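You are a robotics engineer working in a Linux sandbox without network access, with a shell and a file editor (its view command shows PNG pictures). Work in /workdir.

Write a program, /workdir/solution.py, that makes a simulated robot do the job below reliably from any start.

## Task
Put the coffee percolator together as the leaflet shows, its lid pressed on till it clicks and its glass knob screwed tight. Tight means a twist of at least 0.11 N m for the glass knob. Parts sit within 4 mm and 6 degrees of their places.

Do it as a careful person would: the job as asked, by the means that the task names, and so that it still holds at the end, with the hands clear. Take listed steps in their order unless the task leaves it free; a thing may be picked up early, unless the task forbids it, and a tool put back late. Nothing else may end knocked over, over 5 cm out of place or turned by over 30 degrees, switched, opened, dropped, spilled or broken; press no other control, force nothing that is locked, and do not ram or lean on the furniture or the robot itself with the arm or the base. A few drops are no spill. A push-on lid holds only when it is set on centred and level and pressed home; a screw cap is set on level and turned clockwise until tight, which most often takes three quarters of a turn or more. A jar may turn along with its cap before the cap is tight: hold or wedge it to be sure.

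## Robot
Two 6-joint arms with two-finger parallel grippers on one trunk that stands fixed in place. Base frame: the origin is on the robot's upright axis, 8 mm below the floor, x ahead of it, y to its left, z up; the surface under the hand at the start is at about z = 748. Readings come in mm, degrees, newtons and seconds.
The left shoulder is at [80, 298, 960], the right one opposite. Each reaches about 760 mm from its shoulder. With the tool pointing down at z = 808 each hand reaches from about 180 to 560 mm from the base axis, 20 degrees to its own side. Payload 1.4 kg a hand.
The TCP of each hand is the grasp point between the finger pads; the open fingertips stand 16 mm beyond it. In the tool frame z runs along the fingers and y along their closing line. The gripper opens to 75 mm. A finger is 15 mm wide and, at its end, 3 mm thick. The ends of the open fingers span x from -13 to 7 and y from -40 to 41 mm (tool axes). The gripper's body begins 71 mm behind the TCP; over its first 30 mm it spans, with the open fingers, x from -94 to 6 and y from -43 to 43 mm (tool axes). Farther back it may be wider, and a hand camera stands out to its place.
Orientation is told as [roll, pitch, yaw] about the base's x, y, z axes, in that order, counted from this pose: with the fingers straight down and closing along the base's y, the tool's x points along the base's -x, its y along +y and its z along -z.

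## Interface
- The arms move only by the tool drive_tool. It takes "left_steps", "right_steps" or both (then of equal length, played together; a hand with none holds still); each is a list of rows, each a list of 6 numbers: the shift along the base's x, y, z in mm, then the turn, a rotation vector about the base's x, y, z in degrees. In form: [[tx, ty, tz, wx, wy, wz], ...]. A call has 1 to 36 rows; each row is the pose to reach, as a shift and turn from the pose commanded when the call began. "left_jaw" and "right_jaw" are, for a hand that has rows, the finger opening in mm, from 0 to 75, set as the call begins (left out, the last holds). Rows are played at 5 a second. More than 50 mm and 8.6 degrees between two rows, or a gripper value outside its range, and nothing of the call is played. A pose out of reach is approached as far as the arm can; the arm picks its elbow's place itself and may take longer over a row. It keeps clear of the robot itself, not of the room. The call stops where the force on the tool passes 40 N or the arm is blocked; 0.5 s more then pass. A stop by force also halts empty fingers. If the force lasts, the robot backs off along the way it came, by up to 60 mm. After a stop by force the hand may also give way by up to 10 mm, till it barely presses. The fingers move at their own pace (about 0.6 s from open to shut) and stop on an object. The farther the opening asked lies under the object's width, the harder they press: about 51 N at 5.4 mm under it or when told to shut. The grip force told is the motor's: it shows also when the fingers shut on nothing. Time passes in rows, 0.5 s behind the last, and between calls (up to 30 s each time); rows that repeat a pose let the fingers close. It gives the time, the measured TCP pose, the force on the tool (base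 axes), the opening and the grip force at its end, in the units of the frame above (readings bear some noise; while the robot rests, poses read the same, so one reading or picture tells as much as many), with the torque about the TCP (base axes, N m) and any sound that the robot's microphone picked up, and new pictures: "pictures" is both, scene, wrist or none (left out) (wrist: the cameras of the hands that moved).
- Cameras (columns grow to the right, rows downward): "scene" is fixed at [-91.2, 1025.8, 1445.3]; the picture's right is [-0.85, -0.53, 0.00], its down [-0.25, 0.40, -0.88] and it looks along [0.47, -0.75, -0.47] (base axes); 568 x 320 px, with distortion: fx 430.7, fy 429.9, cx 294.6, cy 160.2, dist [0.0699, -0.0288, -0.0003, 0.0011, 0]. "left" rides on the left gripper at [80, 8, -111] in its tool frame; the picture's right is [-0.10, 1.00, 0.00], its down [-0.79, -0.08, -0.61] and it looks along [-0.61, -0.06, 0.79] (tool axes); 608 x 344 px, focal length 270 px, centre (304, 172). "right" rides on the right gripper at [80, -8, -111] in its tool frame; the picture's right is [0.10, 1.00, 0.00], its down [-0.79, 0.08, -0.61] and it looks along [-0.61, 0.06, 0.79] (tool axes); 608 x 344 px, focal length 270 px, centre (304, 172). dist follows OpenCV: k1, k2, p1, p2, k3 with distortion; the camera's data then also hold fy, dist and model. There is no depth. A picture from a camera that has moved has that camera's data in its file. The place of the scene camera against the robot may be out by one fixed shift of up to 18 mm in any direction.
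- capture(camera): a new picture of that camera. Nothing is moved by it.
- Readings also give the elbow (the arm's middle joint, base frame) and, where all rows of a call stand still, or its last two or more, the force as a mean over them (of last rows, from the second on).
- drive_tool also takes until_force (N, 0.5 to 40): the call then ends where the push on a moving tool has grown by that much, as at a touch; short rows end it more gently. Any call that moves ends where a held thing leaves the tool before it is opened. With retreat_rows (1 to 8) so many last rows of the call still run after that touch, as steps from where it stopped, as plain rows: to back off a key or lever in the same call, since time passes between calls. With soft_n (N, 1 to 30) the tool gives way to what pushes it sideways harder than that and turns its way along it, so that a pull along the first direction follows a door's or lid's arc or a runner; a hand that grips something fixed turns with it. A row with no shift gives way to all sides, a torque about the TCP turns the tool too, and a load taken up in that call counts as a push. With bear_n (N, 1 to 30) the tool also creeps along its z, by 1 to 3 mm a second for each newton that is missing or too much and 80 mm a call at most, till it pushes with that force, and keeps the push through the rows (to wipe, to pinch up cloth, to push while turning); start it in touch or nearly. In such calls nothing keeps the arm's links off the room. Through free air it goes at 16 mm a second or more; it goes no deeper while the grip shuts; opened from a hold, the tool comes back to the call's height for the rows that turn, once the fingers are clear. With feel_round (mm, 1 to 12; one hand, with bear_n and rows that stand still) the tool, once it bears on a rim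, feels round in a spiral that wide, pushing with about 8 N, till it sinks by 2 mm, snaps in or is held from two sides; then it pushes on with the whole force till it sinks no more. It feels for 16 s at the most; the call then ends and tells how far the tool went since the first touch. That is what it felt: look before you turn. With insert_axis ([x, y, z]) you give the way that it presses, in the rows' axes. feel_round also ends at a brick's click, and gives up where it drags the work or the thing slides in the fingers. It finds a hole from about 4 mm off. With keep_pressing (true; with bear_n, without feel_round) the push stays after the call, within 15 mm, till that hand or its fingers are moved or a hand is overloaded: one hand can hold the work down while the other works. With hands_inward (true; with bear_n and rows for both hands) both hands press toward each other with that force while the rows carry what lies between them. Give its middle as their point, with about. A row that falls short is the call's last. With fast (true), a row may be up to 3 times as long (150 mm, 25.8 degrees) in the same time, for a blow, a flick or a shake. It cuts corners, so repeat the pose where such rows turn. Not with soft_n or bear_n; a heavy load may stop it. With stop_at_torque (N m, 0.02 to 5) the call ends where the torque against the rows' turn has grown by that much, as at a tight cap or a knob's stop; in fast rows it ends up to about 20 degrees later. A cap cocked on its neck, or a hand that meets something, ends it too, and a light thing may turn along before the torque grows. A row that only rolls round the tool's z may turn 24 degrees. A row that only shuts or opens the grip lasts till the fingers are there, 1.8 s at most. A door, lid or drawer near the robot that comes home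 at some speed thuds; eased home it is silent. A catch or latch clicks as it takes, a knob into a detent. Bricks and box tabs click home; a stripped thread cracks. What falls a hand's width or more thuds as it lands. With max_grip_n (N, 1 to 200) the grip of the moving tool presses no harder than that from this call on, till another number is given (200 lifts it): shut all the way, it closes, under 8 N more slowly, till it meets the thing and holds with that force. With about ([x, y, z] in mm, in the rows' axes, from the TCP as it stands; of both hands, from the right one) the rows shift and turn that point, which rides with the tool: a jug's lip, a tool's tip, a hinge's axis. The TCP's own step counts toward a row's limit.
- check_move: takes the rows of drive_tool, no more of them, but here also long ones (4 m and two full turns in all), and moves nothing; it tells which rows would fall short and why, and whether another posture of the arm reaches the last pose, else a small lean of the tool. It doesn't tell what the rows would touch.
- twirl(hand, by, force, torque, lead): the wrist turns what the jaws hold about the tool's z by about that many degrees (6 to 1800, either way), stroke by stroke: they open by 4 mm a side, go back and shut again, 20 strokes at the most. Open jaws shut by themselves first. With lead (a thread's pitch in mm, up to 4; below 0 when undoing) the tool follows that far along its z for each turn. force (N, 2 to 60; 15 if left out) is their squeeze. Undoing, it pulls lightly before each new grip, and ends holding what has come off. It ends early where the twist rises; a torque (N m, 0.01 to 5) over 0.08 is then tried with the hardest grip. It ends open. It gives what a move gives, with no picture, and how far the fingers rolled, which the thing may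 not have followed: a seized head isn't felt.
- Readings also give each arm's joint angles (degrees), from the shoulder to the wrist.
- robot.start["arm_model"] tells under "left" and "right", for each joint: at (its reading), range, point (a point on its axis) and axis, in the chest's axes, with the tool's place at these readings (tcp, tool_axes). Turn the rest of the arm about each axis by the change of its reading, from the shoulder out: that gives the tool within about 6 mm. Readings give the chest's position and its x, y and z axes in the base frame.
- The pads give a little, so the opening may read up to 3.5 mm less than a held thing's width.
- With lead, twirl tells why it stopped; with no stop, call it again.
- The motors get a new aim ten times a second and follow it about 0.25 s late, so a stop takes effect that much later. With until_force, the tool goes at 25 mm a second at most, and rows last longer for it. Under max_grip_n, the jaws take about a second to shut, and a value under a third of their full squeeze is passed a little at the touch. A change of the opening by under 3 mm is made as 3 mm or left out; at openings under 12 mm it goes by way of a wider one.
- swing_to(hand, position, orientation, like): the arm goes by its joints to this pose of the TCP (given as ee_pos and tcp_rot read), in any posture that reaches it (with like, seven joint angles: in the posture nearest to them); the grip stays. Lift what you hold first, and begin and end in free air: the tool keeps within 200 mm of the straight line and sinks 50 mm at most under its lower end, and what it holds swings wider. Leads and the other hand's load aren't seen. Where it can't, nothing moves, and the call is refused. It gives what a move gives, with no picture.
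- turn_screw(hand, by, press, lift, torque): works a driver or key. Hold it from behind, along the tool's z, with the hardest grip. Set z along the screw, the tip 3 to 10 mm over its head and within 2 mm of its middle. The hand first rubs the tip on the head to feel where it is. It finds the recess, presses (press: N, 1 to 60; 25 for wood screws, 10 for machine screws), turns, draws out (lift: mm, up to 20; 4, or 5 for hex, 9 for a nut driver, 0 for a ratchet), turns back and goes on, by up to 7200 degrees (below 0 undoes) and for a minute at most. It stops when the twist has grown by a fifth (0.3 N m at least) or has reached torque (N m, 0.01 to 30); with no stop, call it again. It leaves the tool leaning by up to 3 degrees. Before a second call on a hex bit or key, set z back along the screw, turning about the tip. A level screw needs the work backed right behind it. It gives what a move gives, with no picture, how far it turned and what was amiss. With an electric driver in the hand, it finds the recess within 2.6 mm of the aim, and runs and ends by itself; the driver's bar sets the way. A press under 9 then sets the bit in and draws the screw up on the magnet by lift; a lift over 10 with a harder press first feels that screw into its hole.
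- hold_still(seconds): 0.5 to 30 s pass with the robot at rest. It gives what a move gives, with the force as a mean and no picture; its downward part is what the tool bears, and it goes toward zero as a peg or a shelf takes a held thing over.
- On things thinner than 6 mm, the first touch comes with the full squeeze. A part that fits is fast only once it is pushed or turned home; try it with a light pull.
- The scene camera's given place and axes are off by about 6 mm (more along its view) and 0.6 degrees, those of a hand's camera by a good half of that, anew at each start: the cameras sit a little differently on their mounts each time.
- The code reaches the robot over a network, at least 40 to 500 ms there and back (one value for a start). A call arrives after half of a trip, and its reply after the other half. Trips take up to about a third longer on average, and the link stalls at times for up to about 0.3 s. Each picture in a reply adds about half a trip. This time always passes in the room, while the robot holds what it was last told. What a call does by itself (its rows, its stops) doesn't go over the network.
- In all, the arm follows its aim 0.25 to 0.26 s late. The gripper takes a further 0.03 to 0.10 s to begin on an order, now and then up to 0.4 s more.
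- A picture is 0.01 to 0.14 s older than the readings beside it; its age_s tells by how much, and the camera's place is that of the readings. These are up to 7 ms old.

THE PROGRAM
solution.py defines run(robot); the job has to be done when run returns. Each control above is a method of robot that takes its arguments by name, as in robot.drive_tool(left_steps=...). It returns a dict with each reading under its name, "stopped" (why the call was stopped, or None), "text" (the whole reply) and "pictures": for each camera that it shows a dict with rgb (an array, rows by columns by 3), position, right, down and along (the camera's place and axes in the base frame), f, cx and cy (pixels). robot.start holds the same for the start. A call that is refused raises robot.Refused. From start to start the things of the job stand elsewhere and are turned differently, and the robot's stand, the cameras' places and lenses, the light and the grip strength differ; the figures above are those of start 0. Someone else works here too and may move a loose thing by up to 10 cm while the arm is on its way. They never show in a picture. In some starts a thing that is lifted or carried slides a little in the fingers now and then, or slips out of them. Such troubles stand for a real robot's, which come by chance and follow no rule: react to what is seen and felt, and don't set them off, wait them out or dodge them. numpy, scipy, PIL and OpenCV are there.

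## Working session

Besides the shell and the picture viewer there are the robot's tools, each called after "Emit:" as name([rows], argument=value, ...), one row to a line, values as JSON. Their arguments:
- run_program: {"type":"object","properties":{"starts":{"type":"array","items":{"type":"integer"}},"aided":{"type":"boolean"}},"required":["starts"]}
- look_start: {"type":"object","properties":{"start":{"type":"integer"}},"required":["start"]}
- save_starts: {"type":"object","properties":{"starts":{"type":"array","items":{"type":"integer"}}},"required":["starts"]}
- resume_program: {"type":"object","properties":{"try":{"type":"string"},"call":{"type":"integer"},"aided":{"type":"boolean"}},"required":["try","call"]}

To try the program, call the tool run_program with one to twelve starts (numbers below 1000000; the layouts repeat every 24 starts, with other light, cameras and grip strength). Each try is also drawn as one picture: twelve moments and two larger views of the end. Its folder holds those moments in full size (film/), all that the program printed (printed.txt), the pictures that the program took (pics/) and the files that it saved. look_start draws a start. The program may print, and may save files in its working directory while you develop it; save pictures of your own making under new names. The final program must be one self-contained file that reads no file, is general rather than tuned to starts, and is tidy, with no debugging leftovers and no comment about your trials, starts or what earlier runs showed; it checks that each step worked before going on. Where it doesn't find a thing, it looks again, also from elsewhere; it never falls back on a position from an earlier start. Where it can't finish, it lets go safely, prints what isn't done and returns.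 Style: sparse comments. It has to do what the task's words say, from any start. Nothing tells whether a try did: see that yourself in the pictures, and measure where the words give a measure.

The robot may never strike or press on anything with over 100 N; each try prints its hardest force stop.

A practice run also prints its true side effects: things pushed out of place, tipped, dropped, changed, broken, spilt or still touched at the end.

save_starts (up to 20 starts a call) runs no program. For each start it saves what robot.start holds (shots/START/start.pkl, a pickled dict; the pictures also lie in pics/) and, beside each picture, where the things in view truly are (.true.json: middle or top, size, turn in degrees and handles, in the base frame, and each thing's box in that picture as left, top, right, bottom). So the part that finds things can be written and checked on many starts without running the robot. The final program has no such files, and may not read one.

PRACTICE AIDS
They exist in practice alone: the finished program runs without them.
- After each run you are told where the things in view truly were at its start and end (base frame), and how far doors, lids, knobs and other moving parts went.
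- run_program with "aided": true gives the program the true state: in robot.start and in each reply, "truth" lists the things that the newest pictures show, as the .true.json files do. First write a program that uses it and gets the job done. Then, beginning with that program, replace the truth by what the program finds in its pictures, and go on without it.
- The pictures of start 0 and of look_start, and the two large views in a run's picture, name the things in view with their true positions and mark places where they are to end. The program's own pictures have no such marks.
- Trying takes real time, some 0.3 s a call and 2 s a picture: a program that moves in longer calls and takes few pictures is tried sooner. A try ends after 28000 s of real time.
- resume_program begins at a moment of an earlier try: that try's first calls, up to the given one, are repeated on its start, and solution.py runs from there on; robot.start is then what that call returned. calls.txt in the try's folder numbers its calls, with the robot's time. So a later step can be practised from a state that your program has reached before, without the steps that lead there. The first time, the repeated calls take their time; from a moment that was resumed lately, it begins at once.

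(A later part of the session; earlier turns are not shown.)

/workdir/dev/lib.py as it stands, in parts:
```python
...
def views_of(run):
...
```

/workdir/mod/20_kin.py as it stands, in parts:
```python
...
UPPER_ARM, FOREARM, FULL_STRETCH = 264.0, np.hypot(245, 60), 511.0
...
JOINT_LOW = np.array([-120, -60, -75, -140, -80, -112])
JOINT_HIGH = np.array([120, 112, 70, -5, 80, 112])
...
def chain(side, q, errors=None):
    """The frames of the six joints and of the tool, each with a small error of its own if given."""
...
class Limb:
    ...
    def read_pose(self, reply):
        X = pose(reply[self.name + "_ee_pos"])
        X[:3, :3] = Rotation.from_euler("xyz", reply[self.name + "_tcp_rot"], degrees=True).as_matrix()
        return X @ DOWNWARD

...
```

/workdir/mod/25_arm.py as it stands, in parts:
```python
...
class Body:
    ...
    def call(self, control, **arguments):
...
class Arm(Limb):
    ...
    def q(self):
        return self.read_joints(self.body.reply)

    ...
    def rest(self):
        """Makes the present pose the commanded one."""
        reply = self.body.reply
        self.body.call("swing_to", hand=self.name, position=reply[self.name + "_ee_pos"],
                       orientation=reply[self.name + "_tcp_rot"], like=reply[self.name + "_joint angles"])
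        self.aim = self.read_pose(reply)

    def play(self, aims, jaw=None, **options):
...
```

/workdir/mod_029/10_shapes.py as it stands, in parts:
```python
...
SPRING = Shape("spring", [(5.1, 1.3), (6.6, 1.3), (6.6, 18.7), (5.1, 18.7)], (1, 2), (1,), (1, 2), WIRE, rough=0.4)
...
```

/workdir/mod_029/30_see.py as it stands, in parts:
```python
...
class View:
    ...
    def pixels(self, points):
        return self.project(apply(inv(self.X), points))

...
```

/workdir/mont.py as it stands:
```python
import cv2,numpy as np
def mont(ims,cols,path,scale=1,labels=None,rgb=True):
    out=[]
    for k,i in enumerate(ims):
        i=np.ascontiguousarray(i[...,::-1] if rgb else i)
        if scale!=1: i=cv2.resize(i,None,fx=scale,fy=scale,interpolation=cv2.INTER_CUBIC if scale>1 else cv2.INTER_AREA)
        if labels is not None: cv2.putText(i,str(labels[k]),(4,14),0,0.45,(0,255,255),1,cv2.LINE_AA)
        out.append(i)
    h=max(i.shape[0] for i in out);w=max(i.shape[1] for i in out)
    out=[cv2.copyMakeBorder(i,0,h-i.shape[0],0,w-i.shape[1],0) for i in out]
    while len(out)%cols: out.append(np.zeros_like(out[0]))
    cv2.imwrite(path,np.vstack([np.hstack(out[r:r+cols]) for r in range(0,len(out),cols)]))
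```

```bash
cd /workdir && cat mod/70_assemble.py dev/head.py; cat L; cat dev/ed.py
```

```text
# ---------------------------------------------------------------- putting it together

LID_LEAN = 5.0
TIGHT = 0.18
TRIAL_SHIFTS = np.vstack([np.zeros((2, 3)), 1.2 * direction([0, 180, 90, 270]), 2.2 * direction([45, 225, 135, 315])])


class Assembler(Worker):
    def __init__(self, robot):
        super().__init__(robot)
        self.done, self.fetched = [], []
        self.axis = np.zeros(3)
        self.tube = np.zeros(3)
        self.clicked = False

    @property
    def pot_foot(self):
        return self.scene.things[POT].foot

    def watch(self, arm, *poses):
        """Posts the other hand where it sees the pot from the side while this one works through the poses."""
        helper, busy = self.other(arm), sweep(self.bulk(arm, 60), poses[0], *poses)
        self.travel(helper, lookout(self.scene, helper, self.pot_foot + POT_HEIGHT * UP, busy, bearing(self.pot_foot - arm.root)), 75)

    def see_pot(self, arm, cover=()):
        """Pictures from both hands, brought into line by the pot, and the pot where this arm's readings put it."""
        views, pots = [self.look(arm), self.look(self.other(arm))], []
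        for view in views:
            pot = Thing(CLOSED_POT if LID in self.done else POT, pose(self.pot_foot), (3, 3, 2, 0.4, 0.4, 1), False, POT_HEIGHT)
            if view.arm is not arm or len(view.outline(pot, cover)[0]) > 90:
                seek([view], pot, cover)
                if quality(fit([view], [pot], 0, cover, slack=0.01), pot) < 0.4:
                    show(view, [pot], 'nopot')  # DEV
                    raise Setback("the pot is not where it was")
                pots.append(pot)
        views[0].station.slack = (0.01,) * 6
        views[1].shift(pots[0].top - pots[-1].top)
        self.scene.things[POT] = Thing(POT, pose((*(pots[0].top + pots[-1].top)[:2] / 2, self.scene.table)))
        return views, pots[0]

    def see_held(self):
        hold = self.hold
        held = Thing(hold.shape, hold.arm.tool @ hold.Z, (3, 0.6, 3, 0.6, 4, 1), False, hold.height + 4)
        held.expected = hold.arm.tool @ hold.as_taken
        views, pot = self.see_pot(hold.arm, [held])
        seek(views, held, [pot])
        found = fit(views, [pot, held], 0)
        report(self, 'held', views, pot, held, found)  # DEV
        if not hold.firm or quality(found, held) < 0.35:
            raise Setback(f"the {hold.shape.name} has slipped")
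        hold.Z = inv(views[0].tool) @ held.X
        return pot, held

    def see_seated(self, arm, shape):
        """The pot, the part in or on it, and the stem."""
        axis = self.axis * (HANDLING[shape].meets == STEM_TIP or shape is STEM)
        seat = pose(axis + HANDLING[shape].sits * UP)
        views, pot = self.see_pot(arm, [Thing(shape, shifted(seat, self.pot_foot))])
        stem = Thing(STEM, pot.X @ pose(self.axis + HANDLING[STEM].sits * UP), (3, 3, 0.7, 0.2, 0.2, 1), False, STEM.height)
        below = [Thing(other, pot.X @ pose(self.axis + HANDLING[other].sits * UP)) for other in self.done[1:]]
        results = []
        for rise, slack in ((0, (2, 2, 2, 1, 1, 1)), *((rise, (2, 2, 5, 4, 4, 1)) for rise in range(5, 45, 12))):
            part = stem if shape is STEM else Thing(shape, shifted(pot.X @ seat, rise * UP), slack, False, shape.height / 2)
            others = [pot] if shape is STEM else [pot, stem, *below]
            seek(views, part, others)
            found = fit(views, [part], 0, others, slack=0.01)
            results.append((quality(found, part), part))
            report(self, 'seat', views, pot, part, found)  # DEV
            if results[-1][0] > 0.6:
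                break
        match, part = max(results, key=first)
        if match < 0.45:
            raise Setback(f"the {shape.name} is not to be seen in its place")
        if shape in (BASKET, FILTER, PLATE):
            seek(views, stem, [pot, part, *below])
            found = fit(views, [stem], 0, [pot, part, *below], slack=0.01)
            report(self, 'stem', views, pot, stem, found)  # DEV
        self.axis = apply(inv(pot.X), stem.top) * (1, 1, 0)
        if shape is BASKET:
            self.tube = apply(inv(pot.X), part.top) * (1, 1, 0)
        return pot, part, stem

    def look_in(self):
        """Brings the better placed hand over the pot, as upright as it can be, and returns its arm."""
        foot = self.pot_foot
        arm = min(self.arms, key=lambda arm: max(norm((foot - arm.root)[:2]), 500) + norm(foot - arm.tool[:3, 3]) / 100)
        poses = pose(foot + (self.scene.crown_top + 35) * UP, (0, 0, bearing(foot - arm.root))) @ UPRIGHT_GRASPS
        X = poses[np.argmin(strain(arm, poses) + PITCHES / 2)]
        self.watch(arm, X, shifted(X, -70 * UP))
        self.travel(arm, X)
        arm.grip(60)
        return arm

    def retake(self, arm, thing, height, lift):
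        """Grips a part again that is in or on the pot."""
        X = grasp_pose(apply(thing.X, height * UP), bearing(thing.foot - arm.root), tilt(arm.tool @ DOWNWARD))
        arm.grip(HANDLING[thing.shape].width + 16)
        arm.move(X, step=12)
        arm.nudge(X, FINGERTIP, (0.8, 0.8, 1.2, 1, 1, 6))
        return self.lift(arm, thing, arm.tool, height, lift * UP)

    def align(self, aim, gap=6.0, lean=0.0):
        """Holds the part's foot that far over a point of the pot, on the line along which the shoulder lowers it."""
        hold, arm = self.hold, self.hold.arm
        for _ in range(6):
            pot, held = self.see_held()
            rising = hold.rising
            goal = hold.tool_for(apply(pot.X, aim) + gap * rising, lean=lean)
            error, askew = apply(goal, hold.foot) - held.foot, twist(goal @ inv(arm.tool))[3:5]
            if norm(error - error[2] * rising) < 0.75 and abs(error[2]) < 2.5 and norm(askew) < 2:
                break
            if norm(error) > 12:
                arm.move(goal, step=10)
            arm.nudge(goal, hold.foot, (0.45, 0.45, 2, 1.2, 1.2, 8))
        return pot, gap - error[2]

    def dip(self, depth):
        """Lowers the part by the shoulder alone, so that no other joint slips."""
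        arm = self.hold.arm
        turn = -depth / arm.levers(arm.q, self.hold.foot)[2, 1]
        arm.follow(arm.q + np.outer((1 / 3, 2 / 3, 1), turn * (JOINTS == 1)), free=False)

    def engage(self, aim, depth):
        """Slips the held part over a tip in the pot, and makes sure that it went on by this depth."""
        for shift in TRIAL_SHIFTS:
            gap = self.align(aim + shift)[1]
            self.dip(gap + 8)
            pot, held = self.see_held()
            if apply(inv(pot.X), held.foot)[2] < aim[2] - depth:
                return pot
            self.dip(-8)
        raise Setback(f"the {self.hold.shape.name} does not go on")

    def put_stem(self, hold):
        pot = self.see_held()[0]
        above, inside = (hold.tool_for(apply(pot.X, height * UP)) for height in (160, 9))
        hold.arm.move(above, inside, step=15)
        self.stand_stem(self.see_pot(hold.arm)[1], np.zeros(3))

    def stand_stem(self, pot, aim):
        hold = self.hold
        hold.arm.nudge(hold.tool_for(pot.top + aim + (4 - POT_HEIGHT) * UP + 4 * hold.rising), hold.foot, (0.5, 0.5, 2, 1, 1, 8))
        self.dip(6)
        self.axis = np.zeros(3)

    def thread(self, hold):
        if hold.shape is FILTER:
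            self.align(self.axis + STEM_TIP * UP)
            self.dip(12)
            pot = self.engage(self.tube + TUBE_TOP * UP, 3)
        else:
            pot = self.engage(self.axis + STEM_TIP * UP, 3.5)
        hold.arm.move(hold.tool_for(apply(pot.X, self.axis + HANDLING[hold.shape].let_go * UP)), step=6, free=False)

    def put_lid(self, hold):
        """Dips the near side of the skirt in first, draws it against the wall, levels the lid and presses."""
        arm, out = hold.arm, direction(bearing(self.pot_foot - hold.arm.root))
        pot, gap = self.align(2.5 * out + POT_HEIGHT * UP, 10, LID_LEAN)
        self.body.heard = ""
        self.dip(gap + 3)
        steps = [hold.tool_for(apply(pot.X, height * UP), lean=lean) for height, lean in ((146, 4), (142, 0))]
        arm.move(*steps, step=4, push=(hold.foot, -1.2 * out - 3 * UP))
        q = arm.q
        for force in (10, 16, 22, 28, 34):
            arm.play([q + arm.lead_for(q, FINGERTIP, -(force - less) * UP) for less in (4, 2, 0, 0)])
            say(' press', force, self.body.reply[arm.name + '_ft_force'], self.body.heard)  # DEV
            if "snap" in self.body.heard or "click" in self.body.heard:
                self.clicked = True
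                break
        arm.play([q + arm.lead_for(q, FINGERTIP, -force * share * UP) for share in (0.6, 0.3, 0)])

    def put_ring(self, hold):
        self.dip(self.align(NECK_TOP * UP, 5)[1] + 5)

    def put_knob(self, hold):
        self.dip(self.align(NECK_TOP * UP, 5)[1] + 7)

    def put_in(self, hold):
        arm, handling = hold.arm, HANDLING[hold.shape]
        above, inside = (hold.tool_for(self.pot_foot + height * UP) for height in (self.scene.crown_top + 25, handling.let_go))
        self.watch(arm, above, inside)
        self.travel(arm, above)
        self.watch(arm, above, inside)
        checkpoint(self, 'over pot')  # DEV
        {STEM: self.put_stem, LID: self.put_lid, RING: self.put_ring, KNOB: self.put_knob}.get(hold.shape, self.thread)(hold)
        self.scene.crown_top = max(self.scene.crown_top, handling.let_go + hold.shape.height + 2)
        if hold.shape is not KNOB:
            self.let_go()

    def settle(self, shape):
        """Checks that the part sits in its place and the stem in the middle, and mends what doesn't."""
        if shape is SPRING:  # It lies too deep to be seen, but the basket's height tells that it is there.
            shape = STEM
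        handling, aim = HANDLING[shape], np.zeros(3)
        for attempt in range(6):
            arm = self.look_in()
            pot, part, stem = self.see_seated(arm, shape)
            seat = inv(pot.X) @ part.X
            if seat[2, 3] > handling.sits + 3 or tilt(seat) > 4 or (shape is LID and not self.clicked):
                self.put_in(self.retake(arm, part, handling.grips[0], 8))
            elif handling.sits < HANDLING[LID].sits and norm(self.axis) > (1.5 if shape is STEM else 2.3) + 0.15 * attempt:
                aim = (aim - 0.6 * self.axis) * (attempt > 0)
                self.retake(arm, stem, 144, 5)
                self.stand_stem(pot, aim)
                self.let_go()
            else:
                return
        raise Setback(f"the {shape.name} does not sit right")

    def twist_knob(self, foot, start, end):
        """Turns the held knob about its own axis while pressing lightly on it."""
        hold, arm = self.hold, self.hold.arm
        track = [arm.joints_for(hold.tool_for(foot, turn)) for turn in np.linspace(start, end, 3 + int(abs(end - start) / 5))[1:]]
        if any(q is None for q in track):
            raise Setback("the knob is out of reach")
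        aims = arm.led(np.array(track))[0]
        arm.play([q + arm.lead_for(q, hold.foot, -6 * UP) for q in (arm.q, *aims, aims[-1], aims[-1])])
        say(' twist', start, end, self.body.reply[arm.name + '_wrist_torque'], track[-1] - arm.q)  # DEV

    def tighten(self, enough):
        """Twists the knob with a bounded torque, bearing down so that the pot doesn't turn along."""
        hold, arm = self.hold, self.hold.arm
        q = arm.q
        for force in (18, 21, 24, 27, 30):
            q[5] = arm.q[5]
            arm.play([q + arm.lead_for(q, hold.foot, -np.r_[force * UP, torque * UP]) for torque in (100, 150, 300, 450, 450, 450)])
            say(' tighten', force, self.body.reply[arm.name + '_wrist_torque'], self.body.reply[arm.name + '_ft_force'], arm.q - q)  # DEV
            if tight := arm.torque > enough:
                break
        arm.play([q + arm.lead_for(q, hold.foot, -force * share * UP) for share in (1, 0.6, 0.3, 0)])
        return tight

    def screw_tight(self):
        hold, arm = self.hold, self.hold.arm
        pot, knob = self.see_held()
        turns = [turn for turn in range(45, -46, -15) if abs(turn) < 20 or strain(arm, hold.tool_for(knob.foot, turn)) < 15]
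        foot, now, loose = knob.foot, 0, []
        for _ in range(1100 // (turns[0] - turns[-1])):
            nearly = apply(inv(pot.X), knob.foot)[2] < HANDLING[KNOB].sits + 3
            for turn in [turn for turn in turns if turn < now and (nearly or turn in (0, turns[-1]))]:
                self.twist_knob(foot, now, turn)
                now = turn
                if len(loose) < 3 or arm.torque < np.median(loose) + TIGHT / 2:
                    loose.append(arm.torque)
                elif self.tighten(np.median(loose) + TIGHT):
                    self.let_go(17)
                    return
            self.let_go(17)
            foot, now = apply(arm.tool, hold.foot), turns[0]
            arm.move(*(hold.tool_for(foot, turn) for turn in turns[-2::-1]), step=100)
            pot, knob, _ = self.see_seated(arm, KNOB)
            foot = knob.foot + 1.5 * UP
            arm.nudge(hold.tool_for(foot, now), hold.foot, (1, 1, 1.5, 2, 2, 8))
            arm.grip(0, HANDLING[KNOB].force)
            self.hold = hold
        raise Setback("the knob does not get tight")

    def fit_part(self, shape):
        if shape in self.scene.things:
            hold = self.fetch(shape)
            self.fetched.append(shape)
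            self.put_in(hold)
        elif self.hold:  # DEV
            self.put_in(self.hold)  # DEV
        if shape not in self.fetched:
            raise Setback(f"the {shape.name} was not found")
        if shape is KNOB:
            if self.hold is None:
                arm = self.look_in()
                self.retake(arm, self.see_seated(arm, KNOB)[1], HANDLING[KNOB].grips[0], 0)
            self.screw_tight()
        checkpoint(self, 'settle')  # DEV
        self.settle(shape)

    def stand_pot(self):
        if not self.rearrange(POT, 12) and self.clear_way(POT, grasps(self.scene, POT, self.pot_foot)):
            self.rearrange(POT, 12)

    def assemble(self):
        for shape in (POT, *PARTS):
            if shape in self.done or shape is POT and self.fetched: continue  # DEV
            for attempt, swing in enumerate((0, 0, -14, 12, -7)):
                try:
                    if attempt or not self.scene.things:
                        self.free_hands()
                        self.survey([shape for shape in SEARCH_ORDER if shape not in self.done], swing)
                    checkpoint(self, shape.name)  # DEV
                    if shape is POT:
                        self.stand_pot()
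                    else:
                        self.fit_part(shape)
                        self.done.append(shape)
                    break
                except Setback as trouble:
                    print(f"Setback: {trouble}")
                    say('SETBACK', trouble)  # DEV
            else:
                return

    def withdraw(self):
        for step in (self.free_hands, lambda: self.park(self.arms[0]), lambda: self.park(self.arms[1])):
            try:
                step()
            except Setback as trouble:
                print(f"Setback: {trouble}")


def run(robot):
    assembler = Assembler(robot)
    assembler.assemble()
    assembler.withdraw()
    missing = [shape.name for shape in PARTS if shape not in assembler.done]
    print("Not fitted: " + ", ".join(missing) if missing else "The percolator is assembled.")
    finish(assembler)  # DEV
import pickle as _pk
_F=open('log.pkl','wb');_T=open('log.txt','w')
np.set_printoptions(precision=2,suppress=True,linewidth=200)
def log(*a):
    _pk.dump(a,_F);_F.flush()
def say(*a):
    print(*[round(float(x),2) if isinstance(x,(float,np.floating)) else x for x in a],file=_T,flush=True)
_N={'percolator pot':POT,'pump stem':STEM,'stem spring':SPRING,'coffee basket':BASKET,'mesh filter':FILTER,'spreader plate':PLATE,'percolator lid':LID,'seal ring':RING,'glass knob':KNOB}
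def true_rel(job,shape):
    T={_N[t['name']]:t for t in job.body.reply.get('truth') or [] if t['name'] in _N}
    if POT not in T or shape not in T: return ''
    f=lambda t:np.r_[t['centre'][:2],t['foot_top_z'][0]]
    return 'T%s t%s'%((f(T[shape])-f(T[POT])+13.3*direction(T[POT]['yaw'])).round(1),T[shape]['tilt'])
_K=[0]
def show(v,things,tag):
    import os
    os.makedirs('my',exist_ok=True);scale=2
    im=cv2.resize((255*(v.rgb/255)**.8).astype('u1'),None,fx=scale,fy=scale,interpolation=cv2.INTER_CUBIC)
    for t in things:
        Z=inv(v.X)@t.X;eye=inv(Z)[:3,3];P,_=t.shape.edges(eye,4*norm(eye)/v.f);x=apply(Z,P);uv=v.project(x);ok=v.clear[v.index(uv)]&(x[:,2]>20)
        for o in things:
            if o is not t: I=inv(o.X)@t.X;ok&=~o.shape.hides(apply(I,P),apply(I,eye))
        for q in (uv[ok]+.5)*scale-.5: cv2.circle(im,tuple(np.round(q*4).astype(int)),2,(0,255,0),-1,cv2.LINE_AA,2)
    _K[0]+=1;cv2.imwrite('my/%03d_%s_%s.jpg'%(_K[0],tag,v.arm.name[0]),im[::-1,::-1,::-1])
    print('#%d'%_K[0],end='',file=_T)
_C=[0]
def called(control,r):
    _C[0]+=1
    t=r['text']
    if r.get('stopped'): say('  !stopped',_C[0],r['stopped'])
    for line in t.split('\n'):
        if any(w in line.lower() for w in ('sound','click','thud','crack','heard','approached')): say('  !',_C[0],line[:300])
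class _P(_pk.Pickler):
    def persistent_id(s,o):
        if isinstance(o,Body): return 'BODY'
        if isinstance(o,Shape) or isinstance(o,type):
            for k,v in globals().items():
                if v is o and k.isidentifier() and k!='Rotation': return k
def checkpoint(job,tag):
    with open('ck_%d.pkl'%_C[0],'wb') as f: _P(f).dump(job)
    say('== ck',_C[0],tag,job.body.reply['clock'])
def restore(robot,path):
    body=Body(robot)
    class U(_pk.Unpickler):
        def persistent_load(s,k): return body if k=='BODY' else globals()[k]
    _C[0]=int(path.split('_')[-1][:-4])
    return U(open(path,'rb')).load()
def truth(job,shape):
    for t in job.body.reply.get('truth') or []:
        if _N.get(t['name']) is shape: return t['centre'],t['foot_top_z'],'yaw',t['yaw'],'tilt',t['tilt']

def qs(found): return [(round(float(s.quality),2),s.count) for s in found]
def report(job,tag,views,pot,part,found):
    for v in views: show(v,[pot,part],tag)
    rel=inv(pot.X)@part.X
    say(' '+tag,part.shape.name[:4],rel[:3,3].round(1),'t%.1f'%tilt(rel),qs(found),true_rel(job,part.shape),true_rel(job,STEM) if tag=='held' and part.shape in(SPRING,BASKET,FILTER,PLATE) else '')
def finish(job):
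    say('END',[s.name for s in job.done],job.body.reply['clock'],_C[0])
_A=Assembler
def _make(robot):
    import os
    if robot.start['clock']>0:
        job=restore(robot,open('/workdir/resume.txt').read().strip())
        job.body.call('hold_still',seconds=.5)
        return job
    return _A(robot)
_run=run
def run(robot):
    global Assembler
    Assembler=_make
    try: _run(robot)
    except Exception:
        import traceback;say(traceback.format_exc());raise
#!/bin/sh
grep -v "  find" /workdir/runs/$1/log.txt | sed -e 's/  */ /g' -e 's/\[ /[/g' -e 's/, /,/g' -e 's/(0\./(./g' -e 's/),(/ /g' -e "s/'//g" | cut -c1-170
def sub(f,a,b,n=1):
    import glob
    f=glob.glob('/workdir/mod/%s*'%f)[0] if f[0].isdigit() else f
    s=open(f).read(); assert s.count(a)>=1,(f,a); assert n==0 or s.count(a)==n,(f,a,s.count(a)); open(f,'w').write(s.replace(a,b))
```

```bash
cd /workdir && for r in 029_start5 029_start22 029_start8 031_start64; do echo "=== $r"; ./L $r | awk '/ck [0-9]* seal/{p=1} /ck [0-9]* knob/{p=0} p' | head -40; done; ls runs | tail -30
```

```text
=== 029_start5
== ck 351 seal ring 489.4
seal ring right cost 8.0 pitch 48.0 h 2 t 489.4
#88 pick [(.86,169)] [3.13 0.7 1.81] [43.72 10.48 -31.92]
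#89 pick [(.82,217)] [2.43 2.3 3.72] [-0.27 1.48 1.81]
#90 pick [(.81,217 .77,217)] [2.66 1.81 3.92] [-0.22 0.07 0.52]
 grip 36.8 1.0
== ck 365 over pot 510.6
#91#92 held seal [1.5 -4.2 208.7] t0.5 [(.78,185 .66,167 .69,333 .77,43)] T[1.2 -3.1 209. ] t0 
#93#94 held seal [-1.6 0.7 184.4] t0.7 [(.75,245 .64,166 .69,288 .74,42)] T[-1.8 0.9 184. ] t0 
#95#96 held seal [0.6 -0.3 185.3] t0.6 [(.75,248 .62,165 .71,295 .75,43)] T[0.2 -0.1 185. ] t1 
== ck 380 settle 524.2
#97#98 seat seal [-0.2 0.7 161.5] t0.5 [(.65,102 .7,53)] T[0.2 0.6 162. ] t0 
=== 029_start22
== ck 329 seal ring 466.3
seal ring left cost 0.35 pitch 27.0 h 2 t 466.3
#91 pick [(.86,179)] [2.87 0.9 0.97] [28.26 -4.05 -47.98]
#92 pick [(.87,178 .87,242)] [3.26 0.64 0.61] [0.29 -0.21 -0.01]
 grip 36.6 0.0
SETBACK the fingers missed the seal ring
table 731.74 handle 261 ([485.0,1.0,807.0],[732.0,882.0],yaw,-96.0,tilt,0)
== ck 365 seal ring 519.8
seal ring left cost 0.35 pitch 27.0 h 2 t 519.8
#93 pick [(.86,179)] [2.72 -0.01 1.01] [26.99 -6.15 -47.45]
#94 pick [(.86,179 .88,242)] [3.32 -0.07 0.67] [0.46 -0.38 0.65]
 grip 36.2 0.0
SETBACK the fingers missed the seal ring
table 731.69 handle 264 ([485.0,1.0,807.0],[732.0,882.0],yaw,-96.0,tilt,0)
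== ck 399 seal ring 574.3
seal ring left cost 0.35 pitch 27.0 h 2 t 574.3
#95 pick [(.87,179)] [2.93 -0.65 0.94] [28.23 -6.8 -48.03]
#96 pick [(.88,178 .87,237)] [3.83 -0.36 0.41] [1.75 0.12 -1.2 ]
#97 pick [(.87,178 .85,242)] [3.74 -0.28 0.35] [-0.64 0.3 -0.73]
 grip 33.9 10.2
== ck 413 over pot 599.4
#98#99 held seal [-3.3 -1.3 211.3] t1.1 [(.81,191 .57,200 .79,335 .76,54)] T[-3.4 -1.2 211. ] t1 
#100#101 held seal [-0.4 1.1 183.9] t0.5 [(.82,185 .54,199 .79,292 .82,46)] T[-0.4 0.8 183. ] t2 
#102#103 held seal [0.4 -0.3 184.3] t0.2 [(.84,172 .56,200 .8,292 .76,48)] T[-0.4 -0.2 184. ] t2 
== ck 429 settle 613.6
#104#105 seat seal [0.4 0.7 162.7] t0.7 [(.69,136 .71,70)] T[1.6 -0.2 162. ] t0 
=== 029_start8
== ck 308 seal ring 472.9
seal ring left cost 2.43 pitch 27.0 h 2 t 472.9
 ! 310 left hand out of reach,approached as far as the arm can: row 11 (row 11: the arm would meet the robots body; short by 4.0 mm and 0.0 degrees)
SETBACK a pose was out of reach
table 735.78 handle 39 ([474.0,47.0,810.0],[735.0,885.0],yaw,42.0,tilt,0)
== ck 336 seal ring 520.7
seal ring left cost 2.43 pitch 27.0 h 2 t 520.7
 ! 337 left hand out of reach,approached as far as the arm can: row 15 (row 15: the arm would meet the robots body; short by 4.0 mm and 0.0 degrees)
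SETBACK a pose was out of reach
table 735.66 handle 39 ([474.0,47.0,810.0],[735.0,885.0],yaw,42.0,tilt,0)
== ck 363 seal ring 569.8
seal ring left cost 2.43 pitch 27.0 h 2 t 569.8
#82 pick [(.88,182)] [2.23 -1.82 0.69] [26.91 -6.44 -49.48]
#83 pick [(.88,182 .77,246)] [2.76 -2.37 -0.28] [-0.09 0.12 -1.65]
#84 pick [(.87,182 .78,247)] [2.69 -2.3 -0.16] [-0.44 0.62 0.61]
 grip 36.0 1.1
== ck 380 over pot 606.0
#85#86 held seal [-1.3 3.5 212.2] t0.5 [(.79,206 .55,199 .79,335 .81,49)] T[-2.1 3.9 212. ] t1 
#87#88 held seal [-0.1 0.7 184.9] t0.9 [(.81,171 .52,201 .81,295 .8,41)] T[-0.1 0.9 185. ] t1 
#89#90 held seal [-0.2 -0.1 185. ] t0.8 [(.81,168 .55,201 .81,295 .82,42)] T[-0.1 -0.1 185. ] t1 
== ck 394 settle 619.9
#91#92 seat seal [0.1 -0.2 161.8] t0.7 [(.68,105 .78,52)] T[0.9 0.9 162. ] t0 
=== 031_start64
== ck 336 seal ring 401.3
seal ring right cost 1.84 pitch 33.0 h 2 t 401.3
#98 pick [(.75,182)] [1.86 1.48 0.51] [26.75 13.21 -47.61]
#99 pick [(.69,238)] [3.85 0.06 0.92] [1.75 -1.68 -0.04]
#100 pick [(.7,238 .69,239)] [3.8 0.23 0.61] [-0.32 0.04 -0.55]
 grip 36.8 0.8
== ck 350 over pot 420.8
#101#102 held seal [-0.9 -5. 204.1] t1.8 [(.71,221 .45,192 .71,337 .66,44)] T[-2.1 -4.6 204. ] t1 
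#103#104 held seal [-1.1 1.2 185.6] t1.0 [(.74,160 .45,189 .74,296 .72,41)] T[-2.1 1.4 185. ] t1 
#105#106 held seal [1.1 -1.1 185.5] t0.9 [(.75,162 .44,191 .75,306 .67,43)] T[-0.1 -0.6 185. ] t1 
#107#108 held seal [0.2 0.4 185.5] t0.6 [(.73,159 .44,190 .75,301 .66,42)] T[-1.1 0.4 185. ] t1 
== ck 372 settle 438.1
#109#110 seat seal [0.4 -1.9 164.3] t0.2 [(.35,142 .37,78)] T[-1.1 -0.6 161. ] t20 
#111#112 seat seal [0.9 -1.2 168.8] t2.3 [(.4,159 .57,88)] T[-1.1 -0.6 161. ] t20 
#113#114 seat seal [1.1 -0.7 171.3] t3.0 [(.41,186 .44,102)] T[-1.1 -0.6 161. ] t20 
#115#116 seat seal [0.5 -0.7 171.8] t2.9 [(.4,187 .43,102)] T[-1.1 -0.6 161. ] t20 
#117#118 seat seal [-2.4 -0.1 197.8] t1.1 [(.2,234 .25,93)] T[-1.1 -0.6 161. ] t20 
 grip 40.3 25.4
 !stopped 388 stopped in row 4 (left hand): the held thing left the tool; the commanded pose is now the measured one
SETBACK stopped in row 4 (left hand): the held thing left the tool; the commanded pose is now the measured one
table 729.84 handle 207 ([511.0,14.0,808.0],[733.0,883.0],yaw,-155.0,tilt,0)
== ck 417 seal ring 501.2
== ck 417 settle 501.2
#119#120 seat seal [-1.9 0.5 162.6] t0.5 [(.38,140 .32,77)] T[-3.1 0.4 161. ] t35 
#121#122 seat seal [-0.6 -0.5 167.3] t1.2 [(.39,156 .43,82)] T[-3.1 0.4 161. ] t35 
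#123#124 seat seal [-1. -1.1 169.6] t3.7 [(.39,170 .34,92)] T[-3.1 0.4 161. ] t35 
#125#126 seat seal [-0.3 0.3 190.3] t2.2 [(.27,224 .22,107)] T[-3.1 0.4 161. ] t35 
#127#128 seat seal [0.1 1.7 200.5] t2.6 [(.2,233 .26,83)] T[-3.1 0.4 161. ] t35 
SETBACK the seal ring is not to be seen in its place
table 729.24 handle 207 ([511.0,14.0,808.0],[733.0,883.0],yaw,-155.0,tilt,0)
== ck 448 seal ring 552.4
== ck 448 settle 552.4
#129#130 seat seal [-1.7 0.3 162.4] t0.3 [(.34,129 .4,59)] T[-3.1 0.4 161. ] t35 
#131#132 seat seal [-0.7 -1.5 167.2] t0.9 [(.39,156 .34,82)] T[-3.1 0.4 161. ] t35 
#133#134 seat seal [-2.3 0.4 171.2] t4.7 [(.42,192 .32,103)] T[-3.1 0.4 161. ] t35 
#135#136 seat seal [0.7 -0.8 189.5] t2.6 [(.26,222 .24,103)] T[-3.1 0.4 161. ] t35 
#137#138 seat seal [0.9 1.1 197.4] t1.5 [(.22,233 .23,85)] T[-3.1 0.4 161. ] t35 
SETBACK the seal ring is not to be seen in its place
table 728.75 handle 207 ([511.0,14.0,808.0],[733.0,883.0],yaw,-155.0,tilt,0)
== ck 479 seal ring 600.7
015_start42
018_start42
019_start42
020_start42
021_start42
022_start42
023_start42
024_start42
025_start42
026_start8
027_start22
027_start5
027_start8
028_start2
028_start5
028_start61
028_start76
029_start22
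029_start5
029_start8
030_start8
031_start16
031_start20
031_start3
031_start4
031_start59
031_start61
031_start64
031_start69
032_start8
```

View /workdir/start0/pics/000_scene.png

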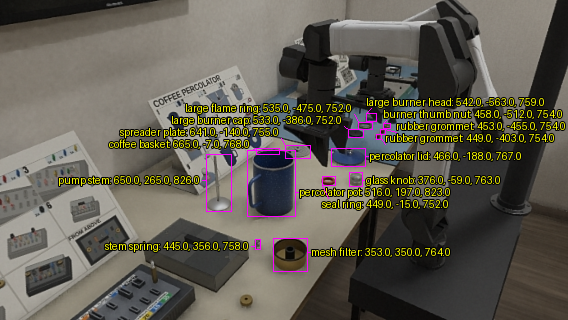

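```bash
cd /workdir && cp -r mod mod_031 && cat > dev/a.py <<'EOF'
from dev.ed import sub
sub('00','from dataclasses import','from contextlib import suppress\nfrom dataclasses import')
sub('20','JOINT_LOW = np.array([-120, -60, -75, -140, -80, -112])','JOINT_LOW = np.array([-120, -60, -60, -140, -80, -112])')
sub('20','JOINT_HIGH = np.array([120, 112, 70, -5, 80, 112])\n','JOINT_HIGH = np.array([120, 112, 70, -5, 80, 112])\nOVERRUN = 2.8\n')
sub('20','''        if 170 < stretch < FULL_STRETCH + 2 and (q > JOINT_LOW - 1).all() and (q < JOINT_HIGH + 1).all():
''','''        if stretch > 170 and (q > JOINT_LOW - OVERRUN).all() and (q < JOINT_HIGH + OVERRUN).all():
''')
sub('25','''        self.aim = None
        self.friction''','''        self.aim, self.adrift = self.read_pose(body.reply), True
        self.friction''')
sub('25','''        """Makes the present pose the commanded one."""
        reply = self.body.reply
        self.body.call("swing_to", hand=self.name, position=reply[self.name + "_ee_pos"],
                       orientation=reply[self.name + "_tcp_rot"], like=reply[self.name + "_joint angles"])
        self.aim = self.read_pose(reply)
''','''        """Makes the present pose the commanded one, if that is not known."""
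        if self.adrift:
            reply = self.body.reply
            self.aim = self.read_pose(reply)
            with suppress(Setback):
                self.body.call("swing_to", hand=self.name, position=reply[self.name + "_ee_pos"],
                               orientation=reply[self.name + "_tcp_rot"], like=reply[self.name + "_joint angles"])
                self.adrift = False
''')
sub('25','''            if self.aim is None:
                self.rest()
            poses = [chain(self.side, q)[6] for q in aims[k:k + 36]]
''','''            self.rest()
            poses = [chain(self.side, q.clip(JOINT_LOW - OVERRUN, JOINT_HIGH + OVERRUN))[6] for q in aims[k:k + 36]]
''')
sub('25','''            self.aim = None if reply["stopped"] or "approached as far" in reply["text"] else poses[-1]
''','''            self.aim = poses[-1]
            self.adrift |= bool(reply["stopped"]) or "approached as far" in reply["text"]
''')
sub('25','if free and push is None and self.aim is not None:','if free and push is None and not self.adrift:')
sub('25','''        if self.aim is None:
            self.rest()
        self.play([solve''','''        self.rest()
        self.play([solve''')
EOF
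python3 -m dev.a && ./L 031_start59 | cut -c1-150 | awk 'NR<400' | grep -v "^#[0-9]* pick" | head -70
```

```text
table 744.43 handle 171 ([641.0,-52.0,820.0],[745.0,895.0],yaw,171.0,tilt,0)
== ck 28 pot 39.3
rearrange? pot 471.92 0.99
pot right cost 0.99 pitch 45.0 h 128 t 39.3
 grip 4.2 58.9
 stand 189.22 [570. -90. 758.43] -28.55 2
#3 confirm [(.74,413)] [-5.01 1.89 1.81] ([550.0,-82.0,820.0],[745.0,895.0],yaw,150.0,tilt,0)
== ck 44 stem 77.7
stem right cost 1.13 pitch 46.5 h 128 t 77.7
 grip 7.0 51.8
== ck 59 over pot 102.7
#7#8 held stem [-2.7 -3.4 171.5] t0.3 [(.81,112 .75,355 .73,137)] T[-2.5 -1.4 171. ] t0 
== ck 69 settle 114.1
#9#10 seat stem [1.1 2. 3.3] t0.0 [(.71,49 .73,30)] T[-1.5 0.6 4. ] t0 
 grip 6.4 48.0
#11#12 seat stem [1. 0.9 3.4] t0.1 [(.78,51 .83,30)] T[-1.5 -0.4 4. ] t1 
== ck 88 spring 141.6
rearrange? basket 149.39 0.0
basket left cost 0.0 pitch 24.0 h 18 t 141.6
 grip 14.0 33.6
 stand 99.77 [460. 50. 758.43] 9.15 3
#16 confirm [(.65,449)] [-1.04 -0.49 2.24] ([453.0,49.0,765.0],[745.0,785.0],yaw,-99.0,tilt,0)
rearrange? spring 1197.78 46.38
spring left cost 46.38 pitch 55.5 h 7 t 178.3
 ! 122 left hand out of reach,approached as far as the arm can: row 2 (row 2: the arm is stretched; short by 34.0 mm and 4.0 degrees)
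 ! 125 left hand out of reach,approached as far as the arm can: row 1 (row 1: the arm is stretched; short by 25.0 mm and 3.0 degrees)
 !stopped 128 stopped in row 2 (left hand): the force on the tool passed its limit at 58 N (the readings are from after the stop); the commanded pose 
SETBACK stopped in row 2 (left hand): the force on the tool passed its limit at 58 N (the readings are from after the stop); the commanded pose is now
table 744.07 handle 147 ([550.0,-82.0,820.0],[745.0,895.0],yaw,150.0,tilt,0)
== ck 155 spring 243.8
rearrange? spring 1195.18 43.98
spring left cost 43.98 pitch 55.5 h 7 t 243.8
 grip 13.8 15.0
 stand 28.64 [460. 470. 758.07] 77.25 3
#21 confirm [(.83,52)] [1.56 2.85 2.72] ([466.0,469.0,755.0],[745.0,765.0],yaw,129.0,tilt,0)
spring left cost 8.92 pitch 48.0 h 7 t 297.3
 grip 13.8 14.2
== ck 199 over pot 324.5
#24#25 held spri [2.7 -2.4 188. ] t0.5 [(.85,303 .92,29 .69,394 .26,14)] T[-1.5 0.6 191. ] t1 T[-1.5 -0.4 4. ] t1
#26#27 held spri [-0.4 1.4 164.4] t1.2 [(.78,401 .66,32 .7,374 .5,10)] T[-3.5 3.6 168. ] t1 T[-1.5 -0.4 4. ] t1
#28#29 held spri [1.2 0.4 167.4] t0.4 [(.78,400 .9,29 .7,375 .51,8)] T[-1.5 2.6 169. ] t1 T[-1.5 -0.4 4. ] t1
#30#31 held spri [1.2 0.5 161.9] t4.9 [(.76,404 .78,27 .7,367 .25,9)] T[-2.5 2.6 161. ] t1 T[-1.5 -0.4 4. ] t1
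#32#33 held spri [1.3 0.1 165.1] t0.8 [(.77,402 .67,22 .7,370)] T[-2.5 2.6 164. ] t1 T[-1.5 -0.4 4. ] t0
#34#35 held spri [1.5 0.3 162.5] t0.4 [(.77,404 .74,23 .7,367)] T[-1.5 2.6 161. ] t1 T[-1.5 -0.4 4. ] t1
#36#37 held spri [3.1 -0.8 177.6] t3.4 [(.78,394 .84,27 .71,389 .33,12)] T[-1.5 1.6 177. ] t3 T[-1.5 -0.4 4. ] t0
#38#39 held spri [0.2 1.5 165. ] t1.2 [(.78,402 .76,26 .7,368)] T[-3.5 3.6 163. ] t6 T[-1.5 -0.4 4. ] t0
#40#41 held spri [3.1 0.2 167.2] t0.4 [(.78,400 .78,26 .7,369 .26,9)] T[-0.5 2.6 166. ] t6 T[-1.5 -0.4 4. ] t0
#42#43 held spri [4.2 -0.8 162.2] t0.2 [(.77,402 .74,25 .7,366 .38,13)] T[-0.5 1.6 160. ] t7 T[-0.5 -1.4 4. ] t0
#44#45 held spri [4.3 -0.5 166.5] t0.1 [(.78,400 .8,26 .71,369 .34,8)] T[0.5 1.6 165. ] t7 T[-1.5 -0.4 4. ] t0
#46#47 held spri [1. 0.4 165.5] t1.1 [(.79,402 .82,26 .71,370 .27,10)] T[-3.5 2.6 164. ] t6 T[-1.5 -0.4 4. ] t0
#48#49 held spri [-1.8 -0.7 167.5] t1.0 [(.79,400 .82,27 .7,371 .32,12)] T[-5.5 1.6 166. ] t6 T[-1.5 -0.4 4. ] t0
#50#51 held spri [1.3 0.6 166.1] t1.1 [(.77,401 .86,23 .7,369)] T[-2.5 2.6 164. ] t7 T[-1.5 -0.4 4. ] t0
#52#53 held spri [0.1 1.3 165.9] t0.7 [(.78,402 .77,24 .7,369 .23,8)] T[-3.5 3.6 164. ] t6 T[-1.5 -0.4 4. ] t0
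#54#55 held spri [0.5 1.1 165.7] t1.3 [(.78,402 .84,24 .71,369 .24,9)] T[-3.5 3.6 164. ] t6 T[-1.5 -0.4 4. ] t0
#56#57 held spri [-0.5 2.2 161.7] t1.1 [(.78,405 .91,22 .71,367)] T[-3.5 3.6 160. ] t7 T[-1.5 -0.4 4. ] t0
#58#59 held spri [0.1 1.3 172.8] t0.6 [(.8,398 .88,21 .7,377)] T[-3.5 3.6 171. ] t8 T[-1.5 -0.4 4. ] t0
#60#61 held spri [1.7 3.1 168.4] t0.3 [(.79,400 .86,22 .71,371 .34,8)] T[-1.5 5.6 166. ] t8 T[-1.5 -0.4 4. ] t0
#62#63 held spri [0.4 0.2 165. ] t0.6 [(.78,402 .85,22 .71,368)] T[-3.5 2.6 163. ] t8 T[-1.5 -0.4 4. ] t0
#64#65 held spri [1.3 2.1 165. ] t0.6 [(.78,402 .91,21 .71,368 .37,9)] T[-2.5 3.6 163. ] t8 T[-1.5 -0.4 4. ] t0
#66#67 held spri [3.1 0.2 162.4] t0.5 [(.79,402 .85,19 .71,365)] T[-0.5 2.6 160. ] t9 T[-0.5 -1.4 4. ] t1
#68#69 held spri [6.6 -2.5 167.1] t1.0 [(.76,399 .85,18 .71,368 .41,13)] T[1.5 1.6 165. ] t9 T[-1.5 -0.4 4. ] t0
#70#71 held spri [1.3 1.7 165.7] t0.3 [(.78,402 .89,19 .7,370 .42,12)] T[-3.5 4.6 164. ] t8 T[-1.5 -0.4 4. ] t0
#72#73 held spri [-1.1 -2. 167.1] t0.4 [(.78,400 .9,19 .71,368)] T[-4.5 0.6 165. ] t9 T[-1.5 -0.4 4. ] t0
#74#75 held spri [4. -1.1 165.5] t0.7 [(.77,401 .89,18 .71,368 .25,12)] T[-1.5 2.6 163. ] t9 T[-1.5 -0.4 4. ] t0
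#76#77 held spri [2.5 -3. 165.3] t0.7 [(.78,402 .87,17 .71,365 .31,16)] T[-4.5 2.6 163. ] t8 T[-1.5 -0.4 4. ] t0
#78#79 held spri [2.5 -2.1 164.7] t0.6 [(.78,406 .9,16 .7,365 .3,18)] T[-5.5 4.6 163. ] t8 T[-1.5 -0.4 4. ] t0
#80#81 held spri [4.9 1.2 161.2] t1.0 [(.78,408 .89,18 .71,363 .36,18)] T[-4.5 7.6 160. ] t7 T[-1.5 -0.4 4. ] t0
#82#83 held spri [7.5 -0.4 167. ] t0.4 [(.77,404 .9,18 .7,367 .33,22)] T[-3.5 7.6 166. ] t8 T[-1.5 -0.4 4. ] t0
#84#85 held spri [1.2 5. 167.3] t0.6 [(.79,406 .88,19 .7,369 .27,18)] T[-7.5 10.6 166. ] t8 T[-1.5 -0.4 4. ] t0
#86#87 held spri [2.3 3.2 165.1] t0.2 [(.79,406 .89,18 .71,366 .33,15)] T[-5.5 8.6 163. ] t9 T[-1.5 -0.4 4. ] t0
```

```bash
cd /workdir && cat dev/lib.py dev/layouts.py | head -90; ./L 031_start16 | grep -v "^#" | tail -22
```

```text
import os
os.environ['OPENBLAS_NUM_THREADS']='1'
import glob,pickle,sys,time
sys.path.insert(0,'/workdir')
from mont import mont
for _f in sorted(glob.glob('/workdir/mod/*.py')): exec(compile(open(_f).read(),_f,'exec'))
cv2.setNumThreads(1)
np.set_printoptions(precision=2,suppress=True,linewidth=190)
NAMES={'percolator pot':POT,'pump stem':STEM,'stem spring':SPRING,'coffee basket':BASKET,'mesh filter':FILTER,'spreader plate':PLATE,'percolator lid':LID,'seal ring':RING,'glass knob':KNOB}
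def truths(replies):
    T={}
    for r in replies:
        for t in r.get('truth') or []:
            if t['name'] in NAMES:
                s=NAMES[t['name']];T[s]=pose(np.r_[t['centre'][:2],t['foot_top_z'][0]]-direction(t['yaw'])*12*(s is POT),(0,0,t['yaw']))
    return T
def draw(v,things,scale=1,gamma=1):
    im=cv2.resize((255*(v.rgb/255)**gamma).astype('u1'),None,fx=scale,fy=scale,interpolation=cv2.INTER_CUBIC)
    for t in things:
        Z=inv(v.X)@t.X;eye=inv(Z)[:3,3];P,_=t.shape.edges(eye,4*norm(eye)/v.f/scale**.5);x=apply(Z,P);uv=v.project(x);ok=v.clear[v.index(uv)]&(x[:,2]>20)
        for o in things:
            if o is not t: I=inv(o.X)@t.X;ok&=~o.shape.hides(apply(I,P),apply(I,eye))
        for q in (uv[ok]+.5)*scale-.5: cv2.circle(im,tuple(np.round(q*4).astype(int)),2,(0,255,0),-1,cv2.LINE_AA,2)
    return im
def log(*a): pass
def say(*a): print(*[round(float(x),2) if isinstance(x,float) else x for x in a])
def load(run):
    f=open(sorted(glob.glob(f'/workdir/runs/{run}/log.pkl'))[-1],'rb');L=[]
    try:
        while 1: L.append(pickle.load(f))
    except (EOFError,pickle.UnpicklingError): return L
def views_of(run):
    V=[]
    L=[l for l in load(run) if l[0]=='view']
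    first={h:[l for l in L if l[1]==h][0][2] for h in('left','right')}
    for l in L:
        A=[Limb(h,first[h]) for h in('left','right')]
        for a,s in zip(A,l[3]): a.errors,a.mount,a.table_tint=s
        k=l[1]=='right';v=View(l[2],A[k],A[1-k]);v.table=l[4];v.reply=l[2];v.clock=l[2]['clock']
        v.T={NAMES[t['name']]:t for t in l[2].get('truth') or [] if t['name'] in NAMES};V.append(v)
    return V
def tfoot(t,s): return np.r_[t['centre'][:2],t['foot_top_z'][0]]-direction(t['yaw'])*13*(s is POT)
def rzmap(pairs,R,Z0,Z1,step=.25,arc=100,scale=3):
    rs=np.arange(1,R,step);zs=np.arange(Z1,Z0,-step);M=np.zeros((len(zs),len(rs)));N=M+1e-9
    for v,t in pairs:
        Z=inv(v.X)@t.X;eye=inv(Z)[:3,3]
        gx,gy=(cv2.Sobel(v.image,-1,*o,scale=1/8)/v.light[...,None] for o in((1,0),(0,1)))
        for a in bearing(eye)+np.linspace(-arc,arc,41):
            P=rs[None,:,None]*direction(a)+zs[:,None,None]*UP
            uv=v.project(apply(Z,P));n=unit(v.project(apply(Z,P+.1*direction(a+90)))-uv)
            g=[cv2.remap(x,uv.astype('f4'),None,cv2.INTER_CUBIC) for x in(gx,gy)]
            e=norm(g[0]*n[...,1:]-g[1]*n[...,:1],axis=2)-1.5*norm(g[0]*n[...,:1]+g[1]*n[...,1:],axis=2)
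            ok=v.clear[v.index(uv)];M+=np.sign(e)*np.sqrt(abs(e))*ok;N=N+ok
    M=M/(N+5);im=cv2.applyColorMap((np.clip(M/M.max(),0,1)**1.5*255).astype('u1'),cv2.COLORMAP_INFERNO)[...,::-1]
    im=np.ascontiguousarray(cv2.resize(im,None,fx=scale,fy=scale));k=scale/step
    for z in range(int(Z0//5+1)*5,int(Z1),5): cv2.putText(im,str(z),(6,int((Z1-z)*k)+4),0,.35,(255,255,255));cv2.line(im,(0,int((Z1-z)*k)),(5,int((Z1-z)*k)),(255,255,255))
    for r in range(5,int(R),5): cv2.putText(im,str(r),(int((r-1)*k)-5,16),0,.35,(255,255,255));cv2.line(im,(int((r-1)*k),0),(int((r-1)*k),5),(255,255,255))
    cv2.polylines(im,[np.array([((r-1)*k+1,(Z1-z)*k+1) for r,z in pairs[0][1].shape.profile]).astype('i4')],True,(0,255,255))
    return im
def pot_in(v,closed=False,cover=()):
    f=tfoot(v.T[POT],POT);p=Thing(CLOSED_POT if closed else POT,pose(f),(3,3,3,.4,.4,1),False,150)
    seek([v],p,cover);S=fit([v],[p],0,cover,slack=.01)
    return p,quality(S,p),p.top-150*UP-f
def true_thing(v,s,d=0): return Thing(s,pose(np.array(v.T[s]['centre'])-s.height/2*UP+d),(.3,.3,.3,2,2,1),False,s.height/2)
import json,glob,os,numpy as np,pickle
names=['percolator pot','pump stem','stem spring','coffee basket','mesh filter','spreader plate','seal ring','percolator lid','glass knob']
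def lay(s):
    T={}
    for c in ['scene','left','right']:
        for t in json.load(open(f'/workdir/shots/{s}/pics/000_{c}.true.json'))['things']: T[t['name']]=t
    return T
S=sorted(int(os.path.basename(d)) for d in glob.glob('/workdir/shots/*'))
if __name__=='__main__':
  for s in S:
    T=lay(s);B=lay(s%24)
    n=[k for k in names if k in T and k in B]
    a=np.array([complex(*B[k]['centre'][:2]) for k in n]);b=np.array([complex(*T[k]['centre'][:2]) for k in n])
    r=((b-b.mean())*np.conj(a-a.mean())).sum();r/=abs(r)
    d={k.split()[-1]:min(abs(complex(*T[k]['centre'][:2])-complex(60,y)) for y in(300,-300)) for k in names if k in T}
    print(s,'rot %.0f res %.0f'%(np.angle(r,1),abs(b-b.mean()-r*(a-a.mean())).max()),'pot',round(d['pot']),{k:round(v) for k,v in d.items() if v>640 and k!='pot'})
SETBACK the filter is not where it was
table 748.34 handle 183 ([494.0,-26.0,825.0],[750.0,900.0],yaw,-178.0,tilt,0)
== ck 217 filter 400.4
filter left cost 2.83 pitch 36.0 h 13 t 400.4
 grip 21.5 28.7
== ck 228 over pot 431.3
== ck 260 settle 473.4
== ck 266 plate 483.6
SETBACK the plate is out of reach
table 748.37 handle 183 ([494.0,-26.0,825.0],[750.0,900.0],yaw,-178.0,tilt,0)
== ck 292 plate 534.6
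SETBACK the plate is out of reach
table 748.31 handle 183 ([494.0,-26.0,825.0],[750.0,900.0],yaw,-178.0,tilt,0)
== ck 316 plate 583.8
SETBACK the plate is out of reach
table 748.06 handle 183 ([494.0,-26.0,825.0],[750.0,900.0],yaw,-178.0,tilt,0)
== ck 340 plate 629.6
SETBACK the plate is out of reach
table 748.05 handle 183 ([494.0,-26.0,825.0],[750.0,900.0],yaw,-178.0,tilt,0)
== ck 364 plate 677.4
SETBACK the plate is out of reach
END [stem,spring,basket,filter] 677.4 364
```

```bash
cd /workdir && cat dev/sh.py; cat > dev/a.py <<'EOF'
from dev.lib import *
V=views_of('031_start59')
ims=[]
W=[v for v in V if 324<v.clock<345]
for v in W[:6]:
    t=v.T[SPRING] if SPRING in v.T else None
    uv=v.pixels(np.array([560.,-88,915])).astype(int)
    r=45 if v.arm.name=='right' else 80
    im=np.pad(v.rgb,((200,200),(200,200),(0,0)))[uv[1]+200-r:uv[1]+200+r,uv[0]+200-r:uv[0]+200+r]
    m=np.pad(v.clear,200)[uv[1]+200-r:uv[1]+200+r,uv[0]+200-r:uv[0]+200+r].astype('u1')
    im=cv2.resize(im,(450,450),interpolation=cv2.INTER_CUBIC);m=cv2.resize(m,(450,450),interpolation=cv2.INTER_NEAREST)
    im[cv2.morphologyEx(m,cv2.MORPH_GRADIENT,np.ones((2,2),'u1'))>0]=(255,0,0)
    ims.append(im[::-1,::-1]);print(v.arm.name,v.X[:3,3],v.X[:3,2])
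cv2.imwrite('pics/m.png',np.vstack([np.hstack(ims[0::2]),np.hstack(ims[1::2])])[...,::-1])
EOF
python3 -m dev.a
```

```text
import sys,glob,cv2;sys.path.insert(0,'/workdir')
from mont import mont
d=sorted(glob.glob('/workdir/runs/'+sys.argv[1]))[-1]
ids=[]
for a in sys.argv[2].split(','):
    b=a.split('-');ids+=range(int(b[0]),int(b[-1])+1)
F=[f for i in ids for f in glob.glob(d+'/my/%03d_*'%i)]
mode=sys.argv[3] if len(sys.argv)>3 else 'c'
ims=[cv2.imread(f) for f in F];lab=[f.split('/')[-1][:-4] for f in F]
if mode=='f': mont(ims,2,'/workdir/pics/m.png',.5,lab,False)
elif mode=='z': mont([i[208:,348:868] for i in ims],min(3,len(ims)),'/workdir/pics/m.png',1,lab,False)
else: mont([i[168:,348:868] for i in ims],min(5,len(ims)),'/workdir/pics/m.png',.6,lab,False)
left [451.63   7.13 971.03] [ 0.76 -0.64 -0.07]
right [ 408.12 -320.67 1052.36] [ 0.51  0.77 -0.39]
left [451.65  11.65 950.45] [ 0.75 -0.65 -0.09]
right [ 408.12 -320.67 1052.36] [ 0.51  0.77 -0.39]
left [453.35  11.04 950.7 ] [ 0.75 -0.65 -0.08]
right [ 408.12 -320.67 1052.36] [ 0.51  0.77 -0.39]
```

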